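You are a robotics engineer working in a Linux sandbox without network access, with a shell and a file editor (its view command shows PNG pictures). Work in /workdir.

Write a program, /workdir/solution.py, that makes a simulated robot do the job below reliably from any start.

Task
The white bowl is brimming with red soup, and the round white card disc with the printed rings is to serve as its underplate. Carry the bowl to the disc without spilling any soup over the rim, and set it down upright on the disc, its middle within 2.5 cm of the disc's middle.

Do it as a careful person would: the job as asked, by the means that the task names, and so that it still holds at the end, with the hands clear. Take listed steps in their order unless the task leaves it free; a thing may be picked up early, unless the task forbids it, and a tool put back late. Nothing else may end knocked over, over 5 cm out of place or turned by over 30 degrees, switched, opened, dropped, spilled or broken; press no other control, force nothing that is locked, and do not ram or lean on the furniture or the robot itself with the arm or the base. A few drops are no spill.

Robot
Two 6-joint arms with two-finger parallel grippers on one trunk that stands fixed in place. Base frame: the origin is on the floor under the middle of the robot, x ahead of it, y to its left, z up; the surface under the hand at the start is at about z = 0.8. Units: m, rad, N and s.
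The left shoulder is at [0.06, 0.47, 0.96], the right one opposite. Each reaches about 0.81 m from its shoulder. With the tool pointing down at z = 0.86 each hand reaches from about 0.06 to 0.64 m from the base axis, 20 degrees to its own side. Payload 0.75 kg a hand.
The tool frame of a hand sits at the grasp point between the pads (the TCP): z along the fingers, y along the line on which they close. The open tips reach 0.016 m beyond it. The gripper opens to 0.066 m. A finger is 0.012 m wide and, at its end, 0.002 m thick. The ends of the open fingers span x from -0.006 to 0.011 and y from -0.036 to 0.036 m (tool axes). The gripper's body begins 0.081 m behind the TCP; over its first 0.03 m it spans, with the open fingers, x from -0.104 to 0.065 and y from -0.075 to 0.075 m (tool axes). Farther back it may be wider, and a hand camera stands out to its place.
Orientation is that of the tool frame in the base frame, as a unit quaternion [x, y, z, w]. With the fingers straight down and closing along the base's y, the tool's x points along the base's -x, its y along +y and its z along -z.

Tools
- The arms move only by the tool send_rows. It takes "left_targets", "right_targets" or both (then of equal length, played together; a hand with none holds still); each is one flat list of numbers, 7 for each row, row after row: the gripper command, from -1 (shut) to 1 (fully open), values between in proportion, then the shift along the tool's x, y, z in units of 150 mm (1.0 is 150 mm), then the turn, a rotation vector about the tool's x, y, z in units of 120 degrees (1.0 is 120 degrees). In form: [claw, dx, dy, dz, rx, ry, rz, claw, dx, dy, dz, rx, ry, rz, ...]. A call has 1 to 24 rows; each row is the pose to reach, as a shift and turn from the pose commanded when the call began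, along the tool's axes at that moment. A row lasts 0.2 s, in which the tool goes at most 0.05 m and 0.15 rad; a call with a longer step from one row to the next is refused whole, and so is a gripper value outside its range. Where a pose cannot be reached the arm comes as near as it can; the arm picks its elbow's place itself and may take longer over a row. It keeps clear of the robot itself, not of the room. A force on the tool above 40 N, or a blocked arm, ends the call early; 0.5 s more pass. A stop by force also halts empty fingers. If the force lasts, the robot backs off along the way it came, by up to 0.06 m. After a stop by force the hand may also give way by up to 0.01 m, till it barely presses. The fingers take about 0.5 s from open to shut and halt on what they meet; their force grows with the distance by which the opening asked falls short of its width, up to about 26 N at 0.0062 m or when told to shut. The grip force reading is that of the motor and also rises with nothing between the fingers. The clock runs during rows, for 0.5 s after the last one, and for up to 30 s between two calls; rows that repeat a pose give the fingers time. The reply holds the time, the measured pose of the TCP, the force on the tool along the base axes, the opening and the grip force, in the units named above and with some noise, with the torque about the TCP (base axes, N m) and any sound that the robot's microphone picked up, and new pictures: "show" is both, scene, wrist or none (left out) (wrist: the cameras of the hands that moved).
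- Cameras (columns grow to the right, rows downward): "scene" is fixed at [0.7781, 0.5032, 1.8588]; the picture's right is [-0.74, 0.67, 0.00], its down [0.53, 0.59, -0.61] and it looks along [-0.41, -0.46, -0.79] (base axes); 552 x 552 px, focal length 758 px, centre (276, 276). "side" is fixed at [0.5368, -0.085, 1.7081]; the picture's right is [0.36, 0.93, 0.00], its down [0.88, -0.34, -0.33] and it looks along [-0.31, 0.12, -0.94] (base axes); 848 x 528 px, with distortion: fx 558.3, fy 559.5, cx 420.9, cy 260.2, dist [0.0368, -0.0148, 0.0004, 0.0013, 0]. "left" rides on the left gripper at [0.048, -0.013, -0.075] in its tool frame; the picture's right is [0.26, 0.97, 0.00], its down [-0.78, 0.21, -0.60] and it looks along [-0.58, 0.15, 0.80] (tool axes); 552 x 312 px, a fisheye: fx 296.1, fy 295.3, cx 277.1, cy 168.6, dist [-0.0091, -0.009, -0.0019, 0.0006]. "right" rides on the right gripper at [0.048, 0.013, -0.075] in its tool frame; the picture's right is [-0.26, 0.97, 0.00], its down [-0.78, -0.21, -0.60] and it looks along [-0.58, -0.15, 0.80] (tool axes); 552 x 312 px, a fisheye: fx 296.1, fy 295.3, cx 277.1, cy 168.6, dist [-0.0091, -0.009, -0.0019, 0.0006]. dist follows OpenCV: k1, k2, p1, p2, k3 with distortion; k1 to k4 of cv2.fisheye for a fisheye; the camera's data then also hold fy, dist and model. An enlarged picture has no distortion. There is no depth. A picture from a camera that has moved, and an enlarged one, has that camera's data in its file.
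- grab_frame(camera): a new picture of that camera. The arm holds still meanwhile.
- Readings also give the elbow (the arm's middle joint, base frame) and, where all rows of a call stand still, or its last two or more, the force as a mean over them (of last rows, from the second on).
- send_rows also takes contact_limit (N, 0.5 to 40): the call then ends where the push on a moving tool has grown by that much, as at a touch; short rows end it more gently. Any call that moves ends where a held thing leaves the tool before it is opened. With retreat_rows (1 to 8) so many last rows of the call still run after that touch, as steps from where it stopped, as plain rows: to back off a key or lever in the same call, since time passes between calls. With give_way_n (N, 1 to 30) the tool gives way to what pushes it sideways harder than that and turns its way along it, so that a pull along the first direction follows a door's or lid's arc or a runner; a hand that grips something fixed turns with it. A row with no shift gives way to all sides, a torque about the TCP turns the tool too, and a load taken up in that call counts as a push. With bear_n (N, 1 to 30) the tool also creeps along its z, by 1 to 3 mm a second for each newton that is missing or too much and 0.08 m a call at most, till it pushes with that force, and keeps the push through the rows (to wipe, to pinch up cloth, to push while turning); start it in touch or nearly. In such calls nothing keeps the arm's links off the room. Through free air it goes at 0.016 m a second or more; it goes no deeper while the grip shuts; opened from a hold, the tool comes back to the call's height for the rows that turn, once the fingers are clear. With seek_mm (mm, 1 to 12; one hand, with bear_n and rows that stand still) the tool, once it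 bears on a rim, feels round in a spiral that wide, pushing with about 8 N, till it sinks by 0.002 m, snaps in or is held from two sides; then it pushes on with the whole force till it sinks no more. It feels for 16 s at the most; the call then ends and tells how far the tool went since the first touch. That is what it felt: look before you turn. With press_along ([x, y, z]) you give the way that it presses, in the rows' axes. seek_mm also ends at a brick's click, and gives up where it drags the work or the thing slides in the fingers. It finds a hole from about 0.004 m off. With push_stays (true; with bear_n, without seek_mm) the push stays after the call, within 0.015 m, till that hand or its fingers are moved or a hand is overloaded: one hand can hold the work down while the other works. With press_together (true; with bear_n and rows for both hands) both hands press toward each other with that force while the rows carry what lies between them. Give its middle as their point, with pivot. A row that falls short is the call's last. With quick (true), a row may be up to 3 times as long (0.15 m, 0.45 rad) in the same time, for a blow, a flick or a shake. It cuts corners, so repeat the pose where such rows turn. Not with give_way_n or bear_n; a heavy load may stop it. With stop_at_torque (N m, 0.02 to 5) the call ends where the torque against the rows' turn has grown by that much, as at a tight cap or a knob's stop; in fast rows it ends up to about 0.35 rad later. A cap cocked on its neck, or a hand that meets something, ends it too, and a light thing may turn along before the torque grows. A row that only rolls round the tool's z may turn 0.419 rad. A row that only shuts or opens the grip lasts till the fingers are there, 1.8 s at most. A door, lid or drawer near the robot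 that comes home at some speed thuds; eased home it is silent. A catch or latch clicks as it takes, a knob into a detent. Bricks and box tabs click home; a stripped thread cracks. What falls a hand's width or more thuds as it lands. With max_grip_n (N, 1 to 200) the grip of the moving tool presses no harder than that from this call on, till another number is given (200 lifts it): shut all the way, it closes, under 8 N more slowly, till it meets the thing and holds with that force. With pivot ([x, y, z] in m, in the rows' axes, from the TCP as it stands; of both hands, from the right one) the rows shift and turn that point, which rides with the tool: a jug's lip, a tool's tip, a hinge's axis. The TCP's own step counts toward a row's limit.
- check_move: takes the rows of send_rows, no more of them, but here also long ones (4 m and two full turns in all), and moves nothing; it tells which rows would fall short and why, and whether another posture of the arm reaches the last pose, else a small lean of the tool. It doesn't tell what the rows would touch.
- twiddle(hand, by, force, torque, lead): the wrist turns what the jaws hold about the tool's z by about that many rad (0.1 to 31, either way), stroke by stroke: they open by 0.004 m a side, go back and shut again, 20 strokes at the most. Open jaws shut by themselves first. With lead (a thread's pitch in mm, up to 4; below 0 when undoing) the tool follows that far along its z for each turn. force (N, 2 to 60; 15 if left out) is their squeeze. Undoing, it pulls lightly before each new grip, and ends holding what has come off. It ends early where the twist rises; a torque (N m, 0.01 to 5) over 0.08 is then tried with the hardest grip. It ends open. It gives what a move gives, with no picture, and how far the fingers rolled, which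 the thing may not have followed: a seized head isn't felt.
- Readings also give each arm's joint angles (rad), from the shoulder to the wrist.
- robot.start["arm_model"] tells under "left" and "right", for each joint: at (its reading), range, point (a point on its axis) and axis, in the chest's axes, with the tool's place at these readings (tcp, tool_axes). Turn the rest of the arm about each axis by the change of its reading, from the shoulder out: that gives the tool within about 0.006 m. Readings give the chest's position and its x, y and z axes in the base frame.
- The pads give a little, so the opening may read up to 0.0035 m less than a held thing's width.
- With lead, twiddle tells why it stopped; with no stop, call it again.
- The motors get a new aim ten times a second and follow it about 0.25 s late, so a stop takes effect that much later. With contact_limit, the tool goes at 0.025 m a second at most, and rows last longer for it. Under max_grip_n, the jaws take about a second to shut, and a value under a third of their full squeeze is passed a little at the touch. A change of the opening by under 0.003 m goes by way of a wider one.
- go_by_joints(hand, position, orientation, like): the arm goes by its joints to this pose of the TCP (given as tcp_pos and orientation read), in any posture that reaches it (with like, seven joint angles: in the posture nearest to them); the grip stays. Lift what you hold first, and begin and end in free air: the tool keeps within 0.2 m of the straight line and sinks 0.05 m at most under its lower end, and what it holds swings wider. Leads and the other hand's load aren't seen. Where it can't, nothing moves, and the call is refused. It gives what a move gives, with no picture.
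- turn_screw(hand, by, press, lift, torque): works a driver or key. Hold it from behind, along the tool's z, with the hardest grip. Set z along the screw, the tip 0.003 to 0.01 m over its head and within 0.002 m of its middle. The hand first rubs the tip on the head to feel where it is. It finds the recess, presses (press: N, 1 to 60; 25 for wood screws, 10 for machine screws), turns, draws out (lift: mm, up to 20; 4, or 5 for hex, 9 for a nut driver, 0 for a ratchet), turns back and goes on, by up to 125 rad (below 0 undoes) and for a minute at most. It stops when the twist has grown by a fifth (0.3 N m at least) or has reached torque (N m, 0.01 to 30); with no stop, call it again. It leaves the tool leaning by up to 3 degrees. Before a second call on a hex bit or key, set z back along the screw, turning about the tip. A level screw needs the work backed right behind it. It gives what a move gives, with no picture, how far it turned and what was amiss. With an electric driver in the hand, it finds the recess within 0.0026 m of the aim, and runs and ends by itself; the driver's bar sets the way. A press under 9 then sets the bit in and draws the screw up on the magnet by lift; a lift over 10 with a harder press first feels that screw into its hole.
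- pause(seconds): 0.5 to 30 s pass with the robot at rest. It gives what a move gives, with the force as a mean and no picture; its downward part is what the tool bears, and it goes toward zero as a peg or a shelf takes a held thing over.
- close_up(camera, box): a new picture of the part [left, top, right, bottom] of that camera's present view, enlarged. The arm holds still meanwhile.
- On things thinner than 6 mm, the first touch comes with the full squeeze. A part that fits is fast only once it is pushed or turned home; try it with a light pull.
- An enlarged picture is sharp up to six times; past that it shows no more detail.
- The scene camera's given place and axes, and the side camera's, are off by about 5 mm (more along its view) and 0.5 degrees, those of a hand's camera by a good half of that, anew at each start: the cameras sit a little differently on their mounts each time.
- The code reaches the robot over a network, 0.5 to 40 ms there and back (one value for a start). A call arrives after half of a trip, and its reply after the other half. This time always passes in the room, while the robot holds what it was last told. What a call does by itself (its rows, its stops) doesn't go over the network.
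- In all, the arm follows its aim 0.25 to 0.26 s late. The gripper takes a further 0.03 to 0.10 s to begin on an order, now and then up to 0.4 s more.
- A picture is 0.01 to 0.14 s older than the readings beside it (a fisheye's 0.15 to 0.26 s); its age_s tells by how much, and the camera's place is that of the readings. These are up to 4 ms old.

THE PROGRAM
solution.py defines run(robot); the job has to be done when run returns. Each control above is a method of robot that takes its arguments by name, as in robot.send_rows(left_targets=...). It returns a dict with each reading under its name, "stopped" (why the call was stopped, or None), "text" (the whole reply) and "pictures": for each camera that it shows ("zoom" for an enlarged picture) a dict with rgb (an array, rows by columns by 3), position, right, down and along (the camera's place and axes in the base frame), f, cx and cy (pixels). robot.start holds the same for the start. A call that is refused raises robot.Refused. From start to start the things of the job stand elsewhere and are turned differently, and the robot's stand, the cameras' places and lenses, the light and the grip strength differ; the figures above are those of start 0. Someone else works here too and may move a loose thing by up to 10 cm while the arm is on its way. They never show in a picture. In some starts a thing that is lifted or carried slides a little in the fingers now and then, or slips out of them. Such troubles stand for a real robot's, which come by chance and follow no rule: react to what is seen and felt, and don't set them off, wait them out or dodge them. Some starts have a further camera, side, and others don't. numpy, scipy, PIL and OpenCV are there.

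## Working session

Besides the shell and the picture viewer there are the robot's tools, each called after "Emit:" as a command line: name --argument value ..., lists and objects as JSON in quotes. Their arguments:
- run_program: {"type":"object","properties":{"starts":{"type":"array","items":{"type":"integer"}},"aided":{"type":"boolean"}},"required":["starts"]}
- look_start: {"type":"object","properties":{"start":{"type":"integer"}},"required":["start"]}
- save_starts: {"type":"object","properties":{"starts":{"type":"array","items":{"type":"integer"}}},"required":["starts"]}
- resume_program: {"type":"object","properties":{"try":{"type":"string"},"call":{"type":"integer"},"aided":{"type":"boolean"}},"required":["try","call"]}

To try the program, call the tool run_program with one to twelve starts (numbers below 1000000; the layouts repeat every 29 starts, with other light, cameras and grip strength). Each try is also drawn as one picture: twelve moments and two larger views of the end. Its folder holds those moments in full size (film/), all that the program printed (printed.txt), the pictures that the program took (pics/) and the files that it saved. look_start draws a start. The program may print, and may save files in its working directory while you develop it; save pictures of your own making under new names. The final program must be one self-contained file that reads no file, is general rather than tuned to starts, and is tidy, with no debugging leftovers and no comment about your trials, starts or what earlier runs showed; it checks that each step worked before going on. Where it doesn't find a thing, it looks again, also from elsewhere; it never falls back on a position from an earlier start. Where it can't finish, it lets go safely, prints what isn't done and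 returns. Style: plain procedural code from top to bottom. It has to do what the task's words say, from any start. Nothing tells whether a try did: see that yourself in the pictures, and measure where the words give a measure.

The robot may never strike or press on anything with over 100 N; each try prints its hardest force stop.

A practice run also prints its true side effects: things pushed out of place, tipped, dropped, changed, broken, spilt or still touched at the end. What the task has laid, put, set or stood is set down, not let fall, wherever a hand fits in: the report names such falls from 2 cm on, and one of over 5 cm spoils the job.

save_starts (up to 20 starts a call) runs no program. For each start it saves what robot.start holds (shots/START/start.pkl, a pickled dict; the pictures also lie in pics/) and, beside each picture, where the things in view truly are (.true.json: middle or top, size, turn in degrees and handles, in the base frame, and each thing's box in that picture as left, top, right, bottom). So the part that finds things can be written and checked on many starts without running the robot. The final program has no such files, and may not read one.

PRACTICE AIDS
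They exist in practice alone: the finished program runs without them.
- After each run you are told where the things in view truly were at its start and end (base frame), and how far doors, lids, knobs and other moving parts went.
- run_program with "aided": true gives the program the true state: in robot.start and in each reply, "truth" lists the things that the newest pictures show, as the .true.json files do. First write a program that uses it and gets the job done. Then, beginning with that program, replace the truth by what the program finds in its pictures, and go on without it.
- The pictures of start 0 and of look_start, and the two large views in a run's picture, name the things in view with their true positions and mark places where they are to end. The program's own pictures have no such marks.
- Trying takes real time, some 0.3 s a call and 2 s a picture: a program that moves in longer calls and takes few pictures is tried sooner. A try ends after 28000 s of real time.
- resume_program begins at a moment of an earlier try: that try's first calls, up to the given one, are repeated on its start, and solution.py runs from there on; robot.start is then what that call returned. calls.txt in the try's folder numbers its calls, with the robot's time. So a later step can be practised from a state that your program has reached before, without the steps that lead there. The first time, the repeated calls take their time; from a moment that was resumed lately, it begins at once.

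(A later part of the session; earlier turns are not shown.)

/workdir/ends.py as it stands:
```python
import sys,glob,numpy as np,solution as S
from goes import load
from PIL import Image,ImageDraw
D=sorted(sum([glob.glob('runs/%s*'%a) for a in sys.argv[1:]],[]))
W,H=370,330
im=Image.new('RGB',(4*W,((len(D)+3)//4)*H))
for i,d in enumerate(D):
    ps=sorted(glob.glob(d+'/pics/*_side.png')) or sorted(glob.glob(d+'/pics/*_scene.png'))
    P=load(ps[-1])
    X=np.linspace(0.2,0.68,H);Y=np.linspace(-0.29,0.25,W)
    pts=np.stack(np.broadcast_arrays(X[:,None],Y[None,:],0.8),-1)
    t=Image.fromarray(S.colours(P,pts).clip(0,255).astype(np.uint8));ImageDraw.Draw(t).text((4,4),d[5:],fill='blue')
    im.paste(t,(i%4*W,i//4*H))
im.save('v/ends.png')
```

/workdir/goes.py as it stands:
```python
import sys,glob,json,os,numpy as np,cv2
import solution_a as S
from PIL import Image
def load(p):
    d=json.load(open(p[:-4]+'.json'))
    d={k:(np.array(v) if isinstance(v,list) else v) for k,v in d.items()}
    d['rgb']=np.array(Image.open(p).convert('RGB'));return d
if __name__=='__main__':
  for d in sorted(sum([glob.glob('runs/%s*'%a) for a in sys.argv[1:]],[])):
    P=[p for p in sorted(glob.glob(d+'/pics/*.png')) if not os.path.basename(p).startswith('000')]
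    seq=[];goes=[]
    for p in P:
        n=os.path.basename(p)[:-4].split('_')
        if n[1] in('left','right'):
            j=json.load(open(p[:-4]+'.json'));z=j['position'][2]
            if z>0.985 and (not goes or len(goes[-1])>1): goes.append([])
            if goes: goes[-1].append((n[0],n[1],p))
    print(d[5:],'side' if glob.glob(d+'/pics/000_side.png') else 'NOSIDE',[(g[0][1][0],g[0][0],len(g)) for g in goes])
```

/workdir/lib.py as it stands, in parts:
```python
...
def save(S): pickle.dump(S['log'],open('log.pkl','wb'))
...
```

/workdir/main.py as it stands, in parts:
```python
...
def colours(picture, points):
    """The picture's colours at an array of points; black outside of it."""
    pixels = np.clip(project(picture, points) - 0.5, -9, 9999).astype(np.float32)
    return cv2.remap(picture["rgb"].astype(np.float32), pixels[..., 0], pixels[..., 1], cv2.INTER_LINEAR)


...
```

View /workdir/v/ends_s.png

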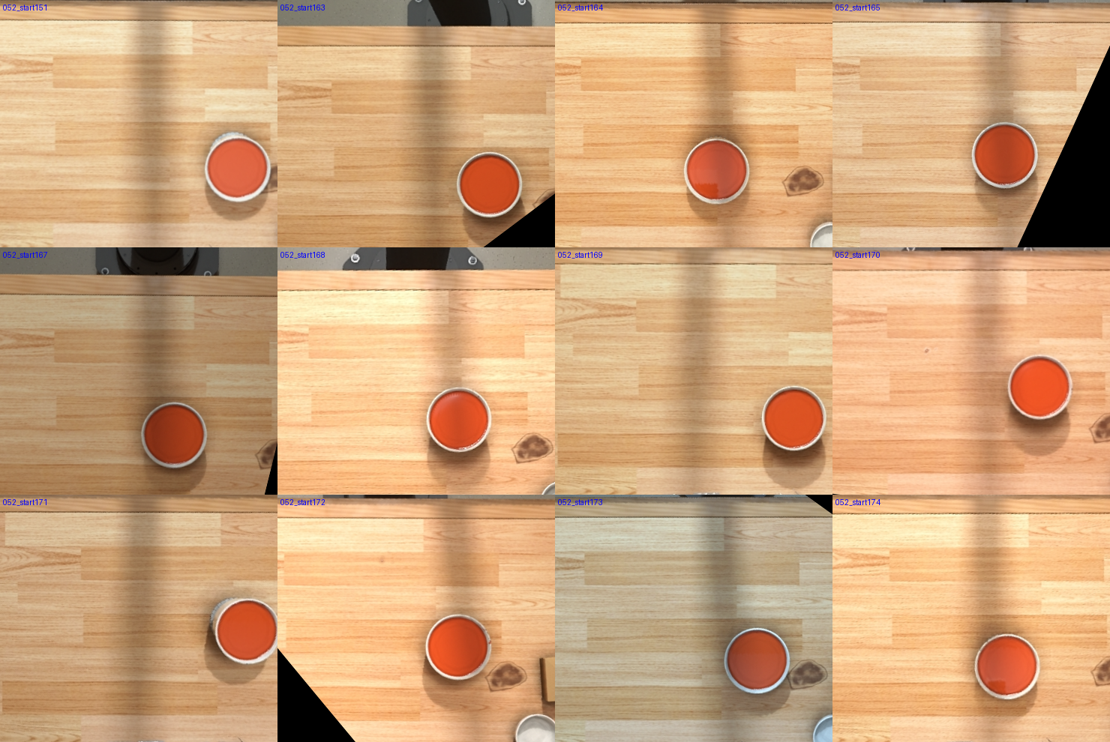

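Emit:
run_program --starts '[175,176,177,178,179,180,181,182,184,190,195,365]'

```text
start 175: the program ran to its end; ended at 221 s after 180 calls; force stops 0; side effects: none; picture: runs/053_start175/film.png
truly, at the start (base frame, m): bead bowl middle [0.402, -0.252, 0.826], turned -108.0 degrees; braiding disc middle [0.446, 0.139, 0.801], turned 28.0 degrees; gift box lid middle [0.545, 0.305, 0.824], turned -86.0 degrees; gift box middle [0.545, 0.305, 0.815], turned -86.0 degrees; dip dish middle [0.655, 0.25, 0.815], turned -90.0 degrees; copper wire reel middle [0.64, 0.335, 0.81], turned -90.0 degrees; steel bench block middle [0.545, -0.52, 0.81], turned -85.0 degrees; tweezers middle [0.712, 0.107, 0.803], turned -90.0 degrees; tweezer leg middle [0.723, 0.109, 0.803], turned to -0.0 degrees (shut 0.0, open 8.0); crimp tube packet middle [0.703, -0.018, 0.804], turned -90.0 degrees; crimp bead packet middle [0.695, -0.096, 0.802], turned -90.0 degrees; head pin bag middle [0.731, 0.055, 0.803], turned -90.0 degrees; eye pin bag middle [0.717, -0.158, 0.801], turned -90.0 degrees
truly, at the end (base frame, m): bead bowl middle [0.447, 0.14, 0.827], turned -73.0 degrees; braiding disc middle [0.448, 0.138, 0.801], turned 28.0 degrees; spray bottle trigger middle [0.342, 0.575, 1.025], turned to -0.0 degrees (shut 0.0, open 20.0); spray bottle middle [0.305, 0.575, 0.935], turned 180.0 degrees; sponge middle [0.415, 0.575, 0.816]; gift box lid middle [0.545, 0.305, 0.824], turned -86.0 degrees; silver bangle middle [0.545, 0.48, 0.804], turned -90.0 degrees; measuring jug middle [0.335, 0.72, 0.872], turned 110.0 degrees; steel bench block middle [0.545, -0.52, 0.81], turned -85.0 degrees; gift box middle [0.545, 0.305, 0.815], turned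 -86.0 degrees; chasing hammer middle [0.273, -0.747, 0.812], turned 88.0 degrees; order card middle [0.385, -0.685, 0.8], turned -87.0 degrees; rubber stamp middle [0.54, -0.63, 0.839], turned -10.0 degrees; resin pendant middle [0.613, 0.423, 0.803], turned -30.0 degrees; silver ring middle [0.615, 0.48, 0.803], turned -90.0 degrees; copper blank middle [0.615, -0.525, 0.801], turned -90.0 degrees
truly, parts that move: tweezer leg turns from 0 (shut) to 8 (open) degrees: -0 at the start, -0 to -0 on the way, -0 at the end; spray bottle trigger turns from 0 (shut) to 20 (open) degrees: -0 at the start, -0 to -0 on the way, -0 at the end; eye pin bag zip turns from 0 (shut) to 80 (open) degrees: -0 at the start, -0 to -0 on the way, -0 at the end; dark bracelet last link turns from 0 (shut) to 100 (open) degrees: -0 at the start, -0 to -0 on the way, -0 at the end; head pin bag zip turns from 0 (shut) to 80 (open) degrees: -0 at the start, -0 to -0 on the way, -0 at the end; amber bracelet first link turns from 0 (shut) to 100 (open) degrees: -0 at the start, -0 to -0 on the way, -0 at the end
The bowl stands on the disc, about 0 mm from its middle.

start 176: the program ran to its end; ended at 111 s after 89 calls; force stops 0; side effects: none; picture: runs/053_start176/film.png
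truly, at the start (base frame, m): bead bowl middle [0.386, 0.08, 0.826], turned 91.0 degrees; braiding disc middle [0.507, 0.208, 0.801], turned 88.0 degrees; gift box lid middle [0.545, 0.405, 0.824], turned -86.0 degrees; gift box middle [0.545, 0.405, 0.815], turned -86.0 degrees; crimp bead packet middle [0.695, 0.004, 0.802], turned -90.0 degrees; spray bottle trigger middle [0.342, 0.675, 1.025], turned to -0.0 degrees (shut 0.0, open 20.0); eye pin bag middle [0.718, -0.058, 0.801], turned -90.0 degrees; crimp tube packet middle [0.703, 0.082, 0.804], turned -90.0 degrees; drop earring middle [0.72, 0.029, 0.806], turned -90.0 degrees; dip dish middle [0.655, 0.35, 0.815], turned -90.0 degrees; toggle bar middle [0.731, -0.001, 0.802], turned -90.0 degrees; eye pin bag zip middle [0.738, -0.06, 0.801], turned to -0.0 degrees (shut 0.0, open 80.0)
truly, at the end (base frame, m): bead bowl middle [0.51, 0.207, 0.827], turned 114.0 degrees; braiding disc middle [0.509, 0.207, 0.801], turned 88.0 degrees; spray bottle trigger middle [0.342, 0.675, 1.025], turned to -0.0 degrees (shut 0.0, open 20.0); spray bottle middle [0.305, 0.675, 0.935], turned 180.0 degrees; chasing hammer middle [0.273, -0.647, 0.812], turned 88.0 degrees; gift box lid middle [0.545, 0.405, 0.824], turned -86.0 degrees; order card middle [0.385, -0.585, 0.8], turned -87.0 degrees; gift box middle [0.545, 0.405, 0.815], turned -86.0 degrees; rubber stamp middle [0.54, -0.53, 0.839], turned -10.0 degrees; steel bench block middle [0.545, -0.42, 0.81], turned -85.0 degrees; sponge middle [0.415, 0.675, 0.816]; silver bangle middle [0.545, 0.58, 0.804], turned -90.0 degrees; resin pendant middle [0.613, 0.523, 0.803], turned -30.0 degrees; copper blank middle [0.615, -0.425, 0.801], turned -90.0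 degrees; copper wire reel middle [0.64, 0.435, 0.81], turned -90.0 degrees; silver ring middle [0.615, 0.58, 0.803], turned -90.0 degrees
truly, parts that move: spray bottle trigger turns from 0 (shut) to 20 (open) degrees: -0 at the start, -0 to -0 on the way, -0 at the end; eye pin bag zip turns from 0 (shut) to 80 (open) degrees: -0 at the start, -0 to -0 on the way, -0 at the end; tweezer leg turns from 0 (shut) to 8 (open) degrees: -0 at the start, -0 to -0 on the way, -0 at the end; head pin bag zip turns from 0 (shut) to 80 (open) degrees: -0 at the start, -0 to -0 on the way, -0 at the end
The bowl stands on the disc, about 1 mm from its middle.

start 177: the program ran to its end; ended at 123 s after 97 calls; force stops 0; side effects: none; picture: runs/053_start177/film.png
truly, at the start (base frame, m): bead bowl middle [0.259, -0.057, 0.826], turned 136.0 degrees; braiding disc middle [0.515, 0.055, 0.801], turned 179.0 degrees; gift box lid middle [0.545, 0.355, 0.824], turned -86.0 degrees; gift box middle [0.545, 0.355, 0.815], turned -86.0 degrees; crimp bead packet middle [0.695, -0.046, 0.802], turned -90.0 degrees; dip dish middle [0.655, 0.3, 0.815], turned -90.0 degrees; crimp tube packet middle [0.703, 0.032, 0.804], turned -90.0 degrees; eye pin bag middle [0.717, -0.108, 0.801], turned -90.0 degrees; tweezers middle [0.712, 0.157, 0.803], turned -90.0 degrees; head pin bag middle [0.731, 0.105, 0.803], turned -90.0 degrees; tweezer leg middle [0.723, 0.159, 0.803], turned to -0.0 degrees (shut 0.0, open 8.0); drop earring middle [0.72, -0.021, 0.806], turned -90.0 degrees; toggle bar middle [0.731, -0.051, 0.802], turned -90.0 degrees
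truly, at the end (base frame, m): bead bowl middle [0.516, 0.049, 0.827], turned 156.0 degrees; braiding disc middle [0.516, 0.054, 0.801], turned 179.0 degrees; spray bottle middle [0.305, 0.625, 0.935], turned 180.0 degrees; gift box lid middle [0.545, 0.355, 0.824], turned -86.0 degrees; sponge middle [0.415, 0.625, 0.816]; chasing hammer middle [0.273, -0.697, 0.812], turned 88.0 degrees; steel bench block middle [0.545, -0.47, 0.81], turned -85.0 degrees; gift box middle [0.545, 0.355, 0.815], turned -86.0 degrees; order card middle [0.385, -0.635, 0.8], turned -87.0 degrees; rubber stamp middle [0.54, -0.58, 0.839], turned -10.0 degrees; silver bangle middle [0.545, 0.53, 0.804], turned -90.0 degrees; resin pendant middle [0.613, 0.473, 0.803], turned -30.0 degrees; measuring jug middle [0.335, 0.77, 0.872], turned 110.0 degrees; copper blank middle [0.615, -0.475, 0.801], turned -90.0 degrees; silver ring middle [0.615, 0.53, 0.803], turned -90.0 degrees; copper wire reel middle [0.64, 0.385, 0.81], turned -90.0 degrees
truly, parts that move: tweezer leg turns from 0 (shut) to 8 (open) degrees: -0 at the start, -0 to -0 on the way, -0 at the end; spray bottle trigger turns from 0 (shut) to 20 (open) degrees: -0 at the start, -0 to -0 on the way, -0 at the end; dark bracelet last link turns from 0 (shut) to 100 (open) degrees: -0 at the start, -0 to -0 on the way, -0 at the end; head pin bag zip turns from 0 (shut) to 80 (open) degrees: -0 at the start, -0 to -0 on the way, -0 at the end
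The bowl stands on the disc, about 6 mm from its middle.

start 178: the program ran to its end; ended at 186 s after 155 calls; force stops 0; side effects: none; picture: runs/053_start178/film.png
truly, at the start (base frame, m): bead bowl middle [0.466, -0.122, 0.826], turned 65.0 degrees; braiding disc middle [0.531, 0.119, 0.801], turned 102.0 degrees; crimp bead packet middle [0.695, -0.046, 0.802], turned -90.0 degrees; eye pin bag middle [0.717, -0.108, 0.801], turned -90.0 degrees; steel bench block middle [0.545, -0.47, 0.81], turned -85.0 degrees; drop earring middle [0.72, -0.021, 0.806], turned -90.0 degrees
truly, at the end (base frame, m): bead bowl middle [0.533, 0.118, 0.827], turned 78.0 degrees; braiding disc middle [0.532, 0.118, 0.801], turned 102.0 degrees; spray bottle middle [0.305, 0.625, 0.935], turned 180.0 degrees; gift box lid middle [0.545, 0.355, 0.824], turned -86.0 degrees; sponge middle [0.415, 0.625, 0.816]; chasing hammer middle [0.273, -0.697, 0.812], turned 88.0 degrees; gift box middle [0.545, 0.355, 0.815], turned -86.0 degrees; steel bench block middle [0.545, -0.47, 0.81], turned -85.0 degrees; order card middle [0.385, -0.635, 0.8], turned -87.0 degrees; rubber stamp middle [0.54, -0.58, 0.839], turned -10.0 degrees; silver bangle middle [0.545, 0.53, 0.804], turned -90.0 degrees; measuring jug middle [0.335, 0.77, 0.872], turned 110.0 degrees; resin pendant middle [0.613, 0.473, 0.803], turned -30.0 degrees; copper blank middle [0.615, -0.475, 0.801], turned -90.0 degrees; silver ring middle [0.615, 0.53, 0.803], turned -90.0 degrees; copper wire reel middle [0.64, 0.385, 0.81], turned -90.0 degrees
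truly, parts that move: spray bottle trigger turns from 0 (shut) to 20 (open) degrees: -0 at the start, -0 to -0 on the way, -0 at the end; eye pin bag zip turns from 0 (shut) to 80 (open) degrees: -0 at the start, -0 to -0 on the way, -0 at the end; dark bracelet last link turns from 0 (shut) to 100 (open) degrees: -0 at the start, -0 to -0 on the way, -0 at the end; green bag zip turns from 0 (shut) to 80 (open) degrees: -0 at the start, -0 to -0 on the way, -0 at the end; earring hook turns from 0 (shut) to 80 (open) degrees: 0 at the start, 0 to 0 on the way, 0 at the end; dark bracelet tenth link turns from 0 (shut) to 100 (open) degrees: -0 at the start, -0 to -0 on the way, -0 at the end; tweezer leg turns from 0 (shut) to 8 (open) degrees: -0 at the start, -0 to -0 on the way, -0 at the end; head pin bag zip turns from 0 (shut) to 80 (open) degrees: -0 at the start, -0 to -0 on the way, -0 at the end
The bowl stands on the disc, about 2 mm from its middle.

start 179: the program ran to its end; ended at 199 s after 171 calls; force stops 0; side effects: none; picture: runs/053_start179/film.png
truly, at the start (base frame, m): bead bowl middle [0.457, -0.06, 0.826], turned -154.0 degrees; braiding disc middle [0.499, 0.096, 0.801], turned 58.0 degrees; gift box lid middle [0.545, 0.355, 0.824], turned -86.0 degrees; gift box middle [0.545, 0.355, 0.815], turned -86.0 degrees; dip dish middle [0.655, 0.3, 0.815], turned -90.0 degrees; crimp bead packet middle [0.695, -0.046, 0.802], turned -90.0 degrees; eye pin bag middle [0.717, -0.108, 0.801], turned -90.0 degrees; crimp tube packet middle [0.703, 0.032, 0.804], turned -90.0 degrees
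truly, at the end (base frame, m): bead bowl middle [0.501, 0.096, 0.827], turned -129.0 degrees; braiding disc middle [0.502, 0.094, 0.801], turned 58.0 degrees; spray bottle middle [0.305, 0.625, 0.935], turned 180.0 degrees; gift box lid middle [0.545, 0.355, 0.824], turned -86.0 degrees; sponge middle [0.415, 0.625, 0.816]; chasing hammer middle [0.273, -0.697, 0.812], turned 88.0 degrees; gift box middle [0.545, 0.355, 0.815], turned -86.0 degrees; steel bench block middle [0.545, -0.47, 0.81], turned -85.0 degrees; order card middle [0.385, -0.635, 0.8], turned -87.0 degrees; silver bangle middle [0.545, 0.53, 0.804], turned -90.0 degrees; rubber stamp middle [0.54, -0.58, 0.839], turned -10.0 degrees; measuring jug middle [0.335, 0.77, 0.872], turned 110.0 degrees; resin pendant middle [0.613, 0.473, 0.803], turned -30.0 degrees; copper blank middle [0.615, -0.475, 0.801], turned -90.0 degrees; silver ring middle [0.615, 0.53, 0.803], turned -90.0 degrees; copper wire reel middle [0.64, 0.385, 0.81], turned -90.0 degrees
truly, parts that move: eye pin bag zip turns from 0 (shut) to 80 (open) degrees: -0 at the start, -0 to -0 on the way, -0 at the end; dark bracelet last link turns from 0 (shut) to 100 (open) degrees: -0 at the start, -0 to -0 on the way, -0 at the end; green bag zip turns from 0 (shut) to 80 (open) degrees: -0 at the start, -0 to -0 on the way, -0 at the end; earring hook turns from 0 (shut) to 80 (open) degrees: 0 at the start, 0 to 0 on the way, 0 at the end; tweezer leg turns from 0 (shut) to 8 (open) degrees: -0 at the start, -0 to -0 on the way, -0 at the end; head pin bag zip turns from 0 (shut) to 80 (open) degrees: -0 at the start, -0 to -0 on the way, -0 at the end
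The bowl stands on the disc, about 2 mm from its middle.

start 180: the program ran to its end; ended at 185 s after 151 calls; force stops 0; side effects: none; picture: runs/053_start180/film.png
truly, at the start (base frame, m): bead bowl middle [0.37, 0.014, 0.826], turned 68.0 degrees; braiding disc middle [0.5, 0.17, 0.801], turned -128.0 degrees; gift box lid middle [0.545, 0.355, 0.824], turned -86.0 degrees; gift box middle [0.545, 0.355, 0.815], turned -86.0 degrees; spray bottle trigger middle [0.342, 0.625, 1.025], turned to -0.0 degrees (shut 0.0, open 20.0); crimp bead packet middle [0.695, -0.046, 0.802], turned -90.0 degrees; crimp tube packet middle [0.703, 0.032, 0.804], turned -90.0 degrees; spray bottle middle [0.305, 0.625, 0.935], turned 180.0 degrees; eye pin bag middle [0.717, -0.108, 0.801], turned -90.0 degrees; dip dish middle [0.655, 0.3, 0.815], turned -90.0 degrees; drop earring middle [0.72, -0.021, 0.806], turned -90.0 degrees; copper wire reel middle [0.64, 0.385, 0.81], turned -90.0 degrees; toggle bar middle [0.731, -0.051, 0.802], turned -90.0 degrees; eye pin bag zip middle [0.738, -0.11, 0.801], turned to -0.0 degrees (shut 0.0, open 80.0); dark bracelet last link middle [0.745, -0.067, 0.802], turned to -0.0 degrees (shut 0.0, open 100.0); silver bangle middle [0.545, 0.53, 0.804], turned -90.0 degrees
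truly, at the end (base frame, m): bead bowl middle [0.507, 0.17, 0.827], turned 81.0 degrees; braiding disc middle [0.505, 0.166, 0.801], turned -128.0 degrees; spray bottle middle [0.305, 0.625, 0.935], turned 180.0 degrees; gift box lid middle [0.545, 0.355, 0.824], turned -86.0 degrees; sponge middle [0.415, 0.625, 0.816]; chasing hammer middle [0.273, -0.697, 0.812], turned 88.0 degrees; gift box middle [0.545, 0.355, 0.815], turned -86.0 degrees; steel bench block middle [0.545, -0.47, 0.81], turned -85.0 degrees; order card middle [0.385, -0.635, 0.8], turned -87.0 degrees; silver bangle middle [0.545, 0.53, 0.804], turned -90.0 degrees; rubber stamp middle [0.54, -0.58, 0.839], turned -10.0 degrees; resin pendant middle [0.613, 0.473, 0.803], turned -30.0 degrees; copper blank middle [0.615, -0.475, 0.801], turned -90.0 degrees; copper wire reel middle [0.64, 0.385, 0.81], turned -90.0 degrees; silver ring middle [0.615, 0.53, 0.803], turned -90.0 degrees
truly, parts that move: spray bottle trigger turns from 0 (shut) to 20 (open) degrees: -0 at the start, -0 to -0 on the way, -0 at the end; eye pin bag zip turns from 0 (shut) to 80 (open) degrees: -0 at the start, -0 to -0 on the way, -0 at the end; dark bracelet last link turns from 0 (shut) to 100 (open) degrees: -0 at the start, -0 to -0 on the way, -0 at the end; tweezer leg turns from 0 (shut) to 8 (open) degrees: -0 at the start, -0 to -0 on the way, -0 at the end; head pin bag zip turns from 0 (shut) to 80 (open) degrees: -0 at the start, -0 to -0 on the way, -0 at the end; amber bracelet first link turns from 0 (shut) to 100 (open) degrees: -0 at the start, -0 to -0 on the way, -0 at the end
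The bowl stands on the disc, about 3 mm from its middle.

start 181: the program ran to its end; ended at 127 s after 105 calls; force stops 0; side effects: none; picture: runs/053_start181/film.png
truly, at the start (base frame, m): bead bowl middle [0.407, -0.082, 0.826], turned 46.0 degrees; braiding disc middle [0.453, 0.121, 0.801], turned -49.0 degrees; gift box lid middle [0.545, 0.355, 0.824], turned -86.0 degrees; gift box middle [0.545, 0.355, 0.815], turned -86.0 degrees; dip dish middle [0.655, 0.3, 0.815], turned -90.0 degrees; crimp bead packet middle [0.695, -0.046, 0.802], turned -90.0 degrees; eye pin bag middle [0.717, -0.108, 0.801], turned -90.0 degrees; copper wire reel middle [0.64, 0.385, 0.81], turned -90.0 degrees; crimp tube packet middle [0.703, 0.032, 0.804], turned -90.0 degrees; tweezers middle [0.712, 0.157, 0.803], turned -90.0 degrees; steel bench block middle [0.545, -0.47, 0.81], turned -85.0 degrees; tweezer leg middle [0.723, 0.159, 0.803], turned to -0.0 degrees (shut 0.0, open 8.0); head pin bag middle [0.731, 0.105, 0.803], turned -90.0 degrees
truly, at the end (base frame, m): bead bowl middle [0.45, 0.122, 0.827], turned 60.0 degrees; braiding disc middle [0.453, 0.121, 0.801], turned -49.0 degrees; spray bottle trigger middle [0.342, 0.625, 1.025], turned to -0.0 degrees (shut 0.0, open 20.0); spray bottle middle [0.305, 0.625, 0.935], turned 180.0 degrees; gift box lid middle [0.545, 0.355, 0.824], turned -86.0 degrees; sponge middle [0.415, 0.625, 0.816]; chasing hammer middle [0.273, -0.697, 0.812], turned 88.0 degrees; gift box middle [0.545, 0.355, 0.815], turned -86.0 degrees; steel bench block middle [0.545, -0.47, 0.81], turned -85.0 degrees; order card middle [0.385, -0.635, 0.8], turned -87.0 degrees; silver bangle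 middle [0.545, 0.53, 0.804], turned -90.0 degrees; rubber stamp middle [0.54, -0.58, 0.839], turned -10.0 degrees; resin pendant middle [0.613, 0.473, 0.803], turned -30.0 degrees; measuring jug middle [0.335, 0.77, 0.872], turned 110.0 degrees; copper blank middle [0.615, -0.475, 0.801], turned -90.0 degrees; silver ring middle [0.615, 0.53, 0.803], turned -90.0 degrees
truly, parts that move: tweezer leg turns from 0 (shut) to 8 (open) degrees: -0 at the start, -0 to -0 on the way, -0 at the end; spray bottle trigger turns from 0 (shut) to 20 (open) degrees: -0 at the start, -0 to -0 on the way, -0 at the end; head pin bag zip turns from 0 (shut) to 80 (open) degrees: -0 at the start, -0 to -0 on the way, -0 at the end; eye pin bag zip turns from 0 (shut) to 80 (open) degrees: -0 at the start, -0 to -0 on the way, -0 at the end; dark bracelet last link turns from 0 (shut) to 100 (open) degrees: -0 at the start, -0 to -0 on the way, -0 at the end; amber bracelet first link turns from 0 (shut) to 100 (open) degrees: -0 at the start, -0 to -0 on the way, -0 at the end
The bowl stands on the disc, about 3 mm from its middle.

start 182: the program ran to its end; ended at 213 s after 177 calls; force stops 0; side effects: none; picture: runs/053_start182/film.png
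truly, at the start (base frame, m): bead bowl middle [0.449, -0.158, 0.826], turned -83.0 degrees; braiding disc middle [0.504, 0.073, 0.801], turned 33.0 degrees; gift box lid middle [0.545, 0.405, 0.824], turned -86.0 degrees; gift box middle [0.545, 0.405, 0.815], turned -86.0 degrees; crimp tube packet middle [0.703, 0.082, 0.804], turned -90.0 degrees; steel bench block middle [0.545, -0.42, 0.81], turned -85.0 degrees; crimp bead packet middle [0.695, 0.004, 0.802], turned -90.0 degrees
truly, at the end (base frame, m): bead bowl middle [0.504, 0.071, 0.827], turned -59.0 degrees; braiding disc middle [0.507, 0.071, 0.801], turned 33.0 degrees; spray bottle trigger middle [0.342, 0.675, 1.025], turned to -0.0 degrees (shut 0.0, open 20.0); spray bottle middle [0.305, 0.675, 0.935], turned 180.0 degrees; chasing hammer middle [0.273, -0.647, 0.812], turned 88.0 degrees; order card middle [0.385, -0.585, 0.8], turned -87.0 degrees; gift box lid middle [0.545, 0.405, 0.824], turned -86.0 degrees; gift box middle [0.545, 0.405, 0.815], turned -86.0 degrees; rubber stamp middle [0.54, -0.53, 0.839], turned -10.0 degrees; steel bench block middle [0.545, -0.42, 0.81], turned -85.0 degrees; sponge middle [0.415, 0.675, 0.816]; silver bangle middle [0.545, 0.58, 0.804], turned -90.0 degrees; copper blank middle [0.615, -0.425, 0.801], turned -90.0 degrees; resin pendant middle [0.613, 0.523, 0.803], turned -30.0 degrees; copper wire reel middle [0.64, 0.435, 0.81], turned -90.0 degrees; dip dish middle [0.655, 0.35, 0.815], turned -90.0 degrees
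truly, parts that move: spray bottle trigger turns from 0 (shut) to 20 (open) degrees: -0 at the start, -0 to -0 on the way, -0 at the end; eye pin bag zip turns from 0 (shut) to 80 (open) degrees: -0 at the start, -0 to -0 on the way, -0 at the end; green bag zip turns from 0 (shut) to 80 (open) degrees: -0 at the start, -0 to -0 on the way, -0 at the end; dark bracelet last link turns from 0 (shut) to 100 (open) degrees: -0 at the start, -0 to -0 on the way, -0 at the end; earring hook turns from 0 (shut) to 80 (open) degrees: 0 at the start, 0 to 0 on the way, 0 at the end; tweezer leg turns from 0 (shut) to 8 (open) degrees: -0 at the start, -0 to -0 on the way, -0 at the end
The bowl stands on the disc, about 2 mm from its middle.

start 184: the program ran to its end; ended at 137 s after 112 calls; force stops 0; side effects: none; picture: runs/053_start184/film.png
truly, at the start (base frame, m): bead bowl middle [0.424, -0.229, 0.826], turned 161.0 degrees; braiding disc middle [0.555, -0.004, 0.801], turned 37.0 degrees; gift box lid middle [0.545, 0.305, 0.824], turned -86.0 degrees; gift box middle [0.545, 0.305, 0.815], turned -86.0 degrees; crimp tube packet middle [0.703, -0.018, 0.804], turned -90.0 degrees; crimp bead packet middle [0.695, -0.096, 0.802], turned -90.0 degrees; dip dish middle [0.655, 0.25, 0.815], turned -90.0 degrees; head pin bag middle [0.731, 0.055, 0.803], turned -90.0 degrees; tweezers middle [0.712, 0.107, 0.803], turned -90.0 degrees; steel bench block middle [0.545, -0.52, 0.81], turned -85.0 degrees; tweezer leg middle [0.723, 0.109, 0.803], turned to -0.0 degrees (shut 0.0, open 8.0); drop earring middle [0.72, -0.071, 0.806], turned -90.0 degrees; toggle bar middle [0.731, -0.101, 0.802], turned -90.0 degrees
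truly, at the end (base frame, m): bead bowl middle [0.557, -0.007, 0.827], turned -175.0 degrees; braiding disc middle [0.557, -0.002, 0.801], turned 37.0 degrees; spray bottle middle [0.305, 0.575, 0.935], turned 180.0 degrees; sponge middle [0.415, 0.575, 0.816]; measuring jug middle [0.335, 0.72, 0.872], turned 110.0 degrees; gift box lid middle [0.545, 0.305, 0.824], turned -86.0 degrees; silver bangle middle [0.545, 0.48, 0.804], turned -90.0 degrees; steel bench block middle [0.545, -0.52, 0.81], turned -85.0 degrees; gift box middle [0.545, 0.305, 0.815], turned -86.0 degrees; chasing hammer middle [0.273, -0.747, 0.812], turned 88.0 degrees; order card middle [0.385, -0.685, 0.8], turned -87.0 degrees; rubber stamp middle [0.54, -0.63, 0.839], turned -10.0 degrees; resin pendant middle [0.613, 0.423, 0.803], turned -30.0 degrees; silver ring middle [0.615, 0.48, 0.803], turned -90.0 degrees; copper blank middle [0.615, -0.525, 0.801], turned -90.0 degrees; copper wire reel middle [0.64, 0.335, 0.81], turned -90.0 degrees
truly, parts that move: tweezer leg turns from 0 (shut) to 8 (open) degrees: -0 at the start, -0 to -0 on the way, -0 at the end; eye pin bag zip turns from 0 (shut) to 80 (open) degrees: -0 at the start, -0 to -0 on the way, -0 at the end; dark bracelet last link turns from 0 (shut) to 100 (open) degrees: -0 at the start, -0 to -0 on the way, -0 at the end; earring hook turns from 0 (shut) to 80 (open) degrees: 0 at the start, 0 to 0 on the way, 0 at the end; green bag zip turns from 0 (shut) to 80 (open) degrees: -0 at the start, -0 to -0 on the way, -0 at the end
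The bowl stands on the disc, about 2 mm from its middle.

start 190: the program ran to its end; ended at 99 s after 80 calls; force stops 0; side effects: none; picture: runs/053_start190/film.png
truly, at the start (base frame, m): bead bowl middle [0.487, -0.023, 0.826], turned -26.0 degrees; braiding disc middle [0.542, 0.008, 0.801], turned -177.0 degrees; gift box lid middle [0.595, 0.305, 0.824], turned -86.0 degrees; gift box middle [0.595, 0.305, 0.815], turned -86.0 degrees; dip dish middle [0.705, 0.25, 0.815], turned -90.0 degrees; copper wire reel middle [0.69, 0.335, 0.81], turned -90.0 degrees; spray bottle trigger middle [0.392, 0.575, 1.025], turned to -0.0 degrees (shut 0.0, open 20.0); spray bottle middle [0.355, 0.575, 0.935], turned -180.0 degrees; silver bangle middle [0.595, 0.48, 0.804], turned -90.0 degrees; resin pendant middle [0.663, 0.423, 0.803], turned -30.0 degrees; tweezers middle [0.762, 0.107, 0.803], turned -90.0 degrees; sponge middle [0.465, 0.575, 0.816]; tweezer leg middle [0.773, 0.109, 0.803], turned to -0.0 degrees (shut 0.0, open 8.0); head pin middle [0.763, 0.062, 0.803], turned -90.0 degrees; head pin middle [0.762, 0.052, 0.802], turned -90.0 degrees; head pin middle [0.765, 0.057, 0.803], turned -90.0 degrees
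truly, at the end (base frame, m): bead bowl middle [0.538, 0.007, 0.827], turned -22.0 degrees; braiding disc middle [0.535, 0.006, 0.801], turned -178.0 degrees; spray bottle middle [0.355, 0.575, 0.935], turned -180.0 degrees; chasing hammer middle [0.323, -0.747, 0.812], turned 88.0 degrees; gift box lid middle [0.595, 0.305, 0.824], turned -86.0 degrees; silver bangle middle [0.595, 0.48, 0.804], turned -90.0 degrees; steel bench block middle [0.595, -0.52, 0.81], turned -85.0 degrees; gift box middle [0.595, 0.305, 0.815], turned -86.0 degrees; order card middle [0.435, -0.685, 0.8], turned -87.0 degrees; rubber stamp middle [0.59, -0.63, 0.839], turned -10.0 degrees; resin pendant middle [0.663, 0.423, 0.803], turned -30.0 degrees
truly, parts that move: spray bottle trigger turns from 0 (shut) to 20 (open) degrees: -0 at the start, -0 to -0 on the way, -0 at the end; tweezer leg turns from 0 (shut) to 8 (open) degrees: -0 at the start, -0 to -0 on the way, -0 at the end
The bowl stands on the disc, about 4 mm from its middle.

start 195: the program ran to its end; ended at 131 s after 108 calls; force stops 0; side effects: none; picture: runs/053_start195/film.png
truly, at the start (base frame, m): bead bowl middle [0.454, -0.054, 0.826], turned 1.0 degrees; braiding disc middle [0.648, 0.108, 0.801], turned -94.0 degrees; gift box lid middle [0.595, 0.355, 0.824], turned -86.0 degrees; gift box middle [0.595, 0.355, 0.815], turned -86.0 degrees
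truly, at the end (base frame, m): bead bowl middle [0.653, 0.11, 0.827], turned 21.0 degrees; braiding disc middle [0.651, 0.107, 0.801], turned -94.0 degrees; spray bottle middle [0.355, 0.625, 0.935], turned -180.0 degrees; chasing hammer middle [0.323, -0.697, 0.812], turned 88.0 degrees; sponge middle [0.465, 0.625, 0.816]; order card middle [0.435, -0.635, 0.8], turned -87.0 degrees; gift box lid middle [0.595, 0.355, 0.824], turned -86.0 degrees; steel bench block middle [0.595, -0.47, 0.81], turned -85.0 degrees; gift box middle [0.595, 0.355, 0.815], turned -86.0 degrees; rubber stamp middle [0.59, -0.58, 0.839], turned -10.0 degrees; silver bangle middle [0.595, 0.53, 0.804], turned -90.0 degrees; measuring jug middle [0.385, 0.77, 0.872], turned 110.0 degrees
truly, parts that move: spray bottle trigger turns from 0 (shut) to 20 (open) degrees: -0 at the start, -0 to -0 on the way, -0 at the end; dark bracelet last link turns from 0 (shut) to 100 (open) degrees: -0 at the start, -0 to -0 on the way, -0 at the end; eye pin bag zip turns from 0 (shut) to 80 (open) degrees: -0 at the start, -0 to -0 on the way, -0 at the end; tweezer leg turns from 0 (shut) to 8 (open) degrees: -0 at the start, -0 to -0 on the way, -0 at the end; head pin bag zip turns from 0 (shut) to 80 (open) degrees: -0 at the start, -0 to -0 on the way, -0 at the end; amber bracelet first link turns from 0 (shut) to 100 (open) degrees: -0 at the start, -0 to -0 on the way, -0 at the end; amber bracelet second link turns from 0 (shut) to 100 (open) degrees: -0 at the start, -0 to -0 on the way, -0 at the end
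The bowl stands on the disc, about 4 mm from its middle.

start 365: the program ran to its end; ended at 249 s after 205 calls; force stops 0; side effects: none; picture: runs/053_start365/film.png
truly, at the start (base frame, m): bead bowl middle [0.518, -0.089, 0.826], turned -76.0 degrees; braiding disc middle [0.629, 0.045, 0.801], turned -89.0 degrees; gift box lid middle [0.595, 0.305, 0.824], turned -86.0 degrees; gift box middle [0.595, 0.305, 0.815], turned -86.0 degrees
truly, at the end (base frame, m): bead bowl middle [0.625, 0.045, 0.827], turned -47.0 degrees; braiding disc middle [0.632, 0.043, 0.801], turned -88.0 degrees; spray bottle middle [0.355, 0.575, 0.935], turned 180.0 degrees; sponge middle [0.465, 0.575, 0.816]; chasing hammer middle [0.323, -0.747, 0.812], turned 88.0 degrees; gift box lid middle [0.595, 0.305, 0.824], turned -86.0 degrees; silver bangle middle [0.595, 0.48, 0.804], turned -90.0 degrees; steel bench block middle [0.595, -0.52, 0.81], turned -85.0 degrees; gift box middle [0.595, 0.305, 0.815], turned -86.0 degrees; order card middle [0.435, -0.685, 0.8], turned -87.0 degrees; rubber stamp middle [0.59, -0.63, 0.839], turned -10.0 degrees; resin pendant middle [0.663, 0.423, 0.803], turned -30.0 degrees
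truly, parts that move: spray bottle trigger turns from 0 (shut) to 20 (open) degrees: -0 at the start, -0 to -0 on the way, -0 at the end; dark bracelet last link turns from 0 (shut) to 100 (open) degrees: -0 at the start, -0 to -0 on the way, -0 at the end; earring hook turns from 0 (shut) to 80 (open) degrees: 0 at the start, 0 to 0 on the way, 0 at the end; dark bracelet tenth link turns from 0 (shut) to 100 (open) degrees: -0 at the start, -0 to -0 on the way, -0 at the end; tweezer leg turns from 0 (shut) to 8 (open) degrees: -0 at the start, -0 to -0 on the way, -0 at the end; head pin bag zip turns from 0 (shut) to 80 (open) degrees: -0 at the start, -0 to -0 on the way, -0 at the end
The bowl stands on the disc, about 4 mm from its middle.
```

```bash
cd /workdir && OMP_NUM_THREADS=1 python3 seat3.py 053_ | tr -d '\n' | sed 's/053_/\n/g' | cut -c1-230; echo; python3 ends.py 053_ && python3 -c "
from PIL import Image
im=Image.open('v/ends.png');im.resize((1110,742)).save('v/ends_s.png')"; cmp solution.py final_f.py && echo same; grep -nE "open\(|pickle|truth|DEV|[Ss]tart [0-9]" solution.py; python3 - <<'EOF'
import ast
t=ast.parse(open('/workdir/solution.py').read())
names=[n.id for n in ast.walk(t) if isinstance(n,ast.Name) and isinstance(n.ctx,ast.Load)]
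d=[n.name for n in t.body if isinstance(n,ast.FunctionDef)]+[x.id for n in t.body if isinstance(n,ast.Assign) for g in n.targets for x in ast.walk(g) if isinstance(x,ast.Name)]
print('unused:',[x for x in d if x not in names])
EOF
```

```text
start175    r009: -0 1 2 5 8 1 7 6 7 7 7 7 7 5 1 1 0    l118: -2 0 1 2 3 8 12 10 9 8 8 4 1 -0 -0
start176    l013: 0 0 1 1 4 6 9 11 10 7 9 6 2 1 1
start177    l010: 1 1 2 5 8 9 7 6 7 9 7 8 6 2 2 2
start178    r009: 3 3 4 5 7 7 9 8 7 3 2 3 3    l097: -0 0 2 4 6 3 7 8 9 8 4 1 1 1
start179    r009: -0 -3 -2 -2 -2 -1 2 3 8 11 7 3 1 -2 -3 -3    l100: -1 -1 0 0 -0 2 3 5 7 11 9 8 8 6 1 -0 -0 -0
start180    l009: 4 -0 0 1!7@040 2 5 9 8 8 7 1 1 -0 -0 -0    l100: -1 ? ? -1!11@128 3 6 10 5 5 1 -1 -1 -1
start181    l010: 2 1 3!8@034 3 4 5 6 10 12 12 11 10 11 11 9 8 6 6 6 6 5
start182    r009: 0 -1 -1 -0 1 3 6 7 8 9 7 8 9 5 2 -1 -2 -2    l117: -0 -0 -0 0 2 3 5 7 10 7 8 7 4 1 1 0
start184    r009: -0 -1 0 4 7 6 9 7 8 8 8 8 11 11 4 5 7 1 -1 -1 -1
start190    l009: -1 0 1 1 1 2 4 5 7 11 8 3 1 0 1
start195    l009: 1 1 2 3 6 12 6 8 8 9 7 7 8 9 4 1 0 0
start365    r009: -0 0 0 -0 2 4 5 8 9 9 9 9 7 7 7 4 3 -0 -1 -1    l112: 0 1 0 1 3 4 6 8 7 8 8 8 4 8 7 3 15 4 2 1 1

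same
unused: ['run']
```

View /workdir/v/ends_s.png

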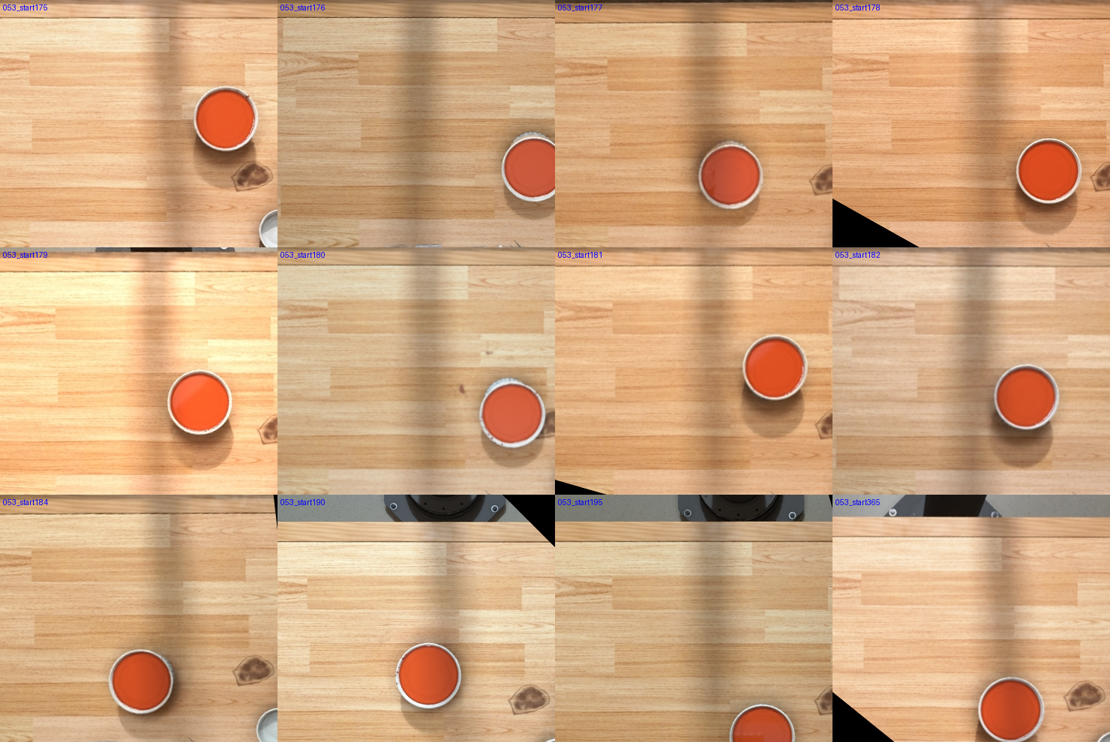

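```bash
cd /workdir && python3 - <<'EOF'
import glob,numpy as np,solution as S
from goes import load
from PIL import Image
R=[]
for d,c in(('053_start180',(0.45,0.10)),('052_start170',(0.41,-0.06))):
    ps=sorted(glob.glob('runs/%s/pics/*_side.png'%d));T=[]
    for p in(ps[1],ps[-1]):
        X=c[0]+np.linspace(-.11,.11,330);Y=c[1]+np.linspace(-.11,.11,330)
        T.append(S.colours(load(p),np.stack(np.broadcast_arrays(X[:,None],Y[None,:],0.8),-1)))
    R.append(np.hstack(T))
Image.fromarray(np.hstack(R).clip(0,255).astype(np.uint8)).save('v/specks.png')
EOF
python3 seat4.py 053_start180 | sed -n 5,19p | cut -c1-75,118-
```

```text
036 l n 41 40 c [360   9 850] seat [-48.8 -26.4  82.4] normal [-1.1 -1.5] u16.2
040 l n 25 39 c [364   5 851] seat [-48.7 -30.5  88. ] normal [-2.2 -1. ] u22.7
042 l n 35 40 c [363   4 852] seat [-48.7 -30.7  87.8] normal [-2.4 -1. ] u22.9
046 l n 35 39 c [362   5 855] seat [-48.7 -30.7  87.7] normal [-2.1 -0.9] u26.3
052 l n 34 39 c [384  31 859] seat [-48.6 -30.4  87.2] normal [-1.4 -0.7] u29.9
058 l n 34 37 c [406  57 858] seat [-48.7 -30.7  87.3] normal [-1.6 -0.9] u29.2
064 l n 36 39 c [428  85 858] seat [-48.7 -30.5  87.5] normal [-1.6 -0.9] u29.2
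070 l n 41 39 c [449 111 857] seat [-48.7 -30.8  87.4] normal [-1.3 -1. ] u.7
073 l n 40 39 c [448 113 851] seat [-48.7 -30.6  87.1] normal [-1.2 -1. ] u.6
077 l n 43 40 c [449 111 850] seat [-48.9 -31.3  86.9] normal [-2.4 -1. ] u21.7
080 l n 20 39 c [449 111 850] seat [-48.6 -30.2  86.5] normal [-3.2 -0.7] u20.5
082 l n 19 39 c [450 111 849] seat [-48.6 -29.9  86.8] normal [-3.5 -0.8] u20.3
085 l n 32 40 c [449 110 849] seat [-48.6 -30.4  86.6] normal [-3.9 -1.3] u20.0
102 l n 57 35 c [452 112 850] seat [-50.7 -53.5 122. ] normal [-2.4 -1.6] u60.8
106 l n 46 30 c [451 110 852] seat [-54.6 -18.2  74.6] normal [-2.  -1.8] u13.7
```

View /workdir/v/specks.png

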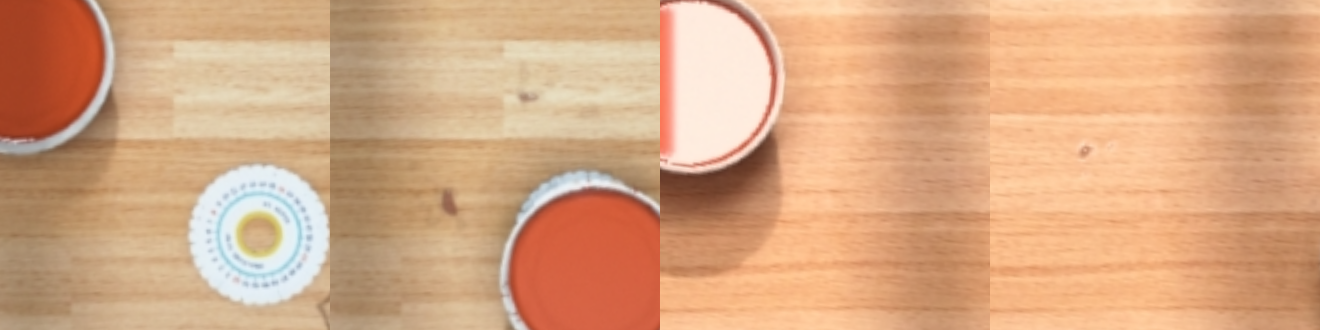

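```bash
cd /workdir && python3 seat4.py 053_start180 | sed -n 11,27p | awk '{$1=$1};1' | sed 's/seat \[[^]]*\] //; s/normal \[[^]]*\] up \[[^]]*\] //' ; python3 - <<'EOF'
import glob
from PIL import Image,ImageDraw
ps=[p for p in sorted(glob.glob('runs/053_start180/pics/*_left.png')) if 70<=int(p.split('/')[-1][:3])<=132]
ps=ps[1:2]+ps[3:4]+ps[5:6]+ps[7:][:6]
im=Image.new('RGB',(3*400,3*226))
for i,p in enumerate(ps):
    t=Image.open(p).convert('RGB').resize((400,226));ImageDraw.Draw(t).text((4,4),p.split('/')[-1],fill='cyan');im.paste(t,(i%3*400,i//3*226))
im.save('v/h180.png')
EOF
```

```text
064 l n 36 39 c [428 85 858] tilt [-0.2 0.2] d5.2 camz 929.2
070 l n 41 39 c [449 111 857] tilt [0. 0.3] d5.2 camz 928.7
073 l n 40 39 c [448 113 851] tilt [0.1 0.3] d5.2 camz 922.6
077 l n 43 40 c [449 111 850] tilt [-0.4 0.6] d5.2 camz 921.7
080 l n 20 39 c [449 111 850] tilt [-3. 0.9] d5.2 camz 920.5
082 l n 19 39 c [450 111 849] tilt [-3. 0.5] d5.2 camz 920.3
085 l n 32 40 c [449 110 849] tilt [-2.1 -0.2] d5.2 camz 920.0
102 l n 57 35 c [452 112 850] tilt [-0.5 -0.3] d5.8 camz 960.8
106 l n 46 30 c [451 110 852] tilt [-0.3 -0. ] d5.6 camz 913.7
108 l n 37 43 c [451 111 850] tilt [-0.9 -1.4] d5.6 camz 917.6
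122 ?
125 ?
128 l n 37 42 c [444 106 850] tilt [ 0.8 -0.5] d5.6 camz 922.3
132 l n 42 39 c [443 106 854] tilt [ 0.6 -0.3] d5.6 camz 925.7
135 l n 42 38 c [443 107 857] tilt [ 0.7 -0.2] d5.6 camz 928.8
140 l n 39 39 c [460 123 862] tilt [0.6 0.2] d5.6 camz 932.6
145 l n 38 39 c [479 142 856] tilt [ 0.4 -0.3] d5.6 camz 927.0
```

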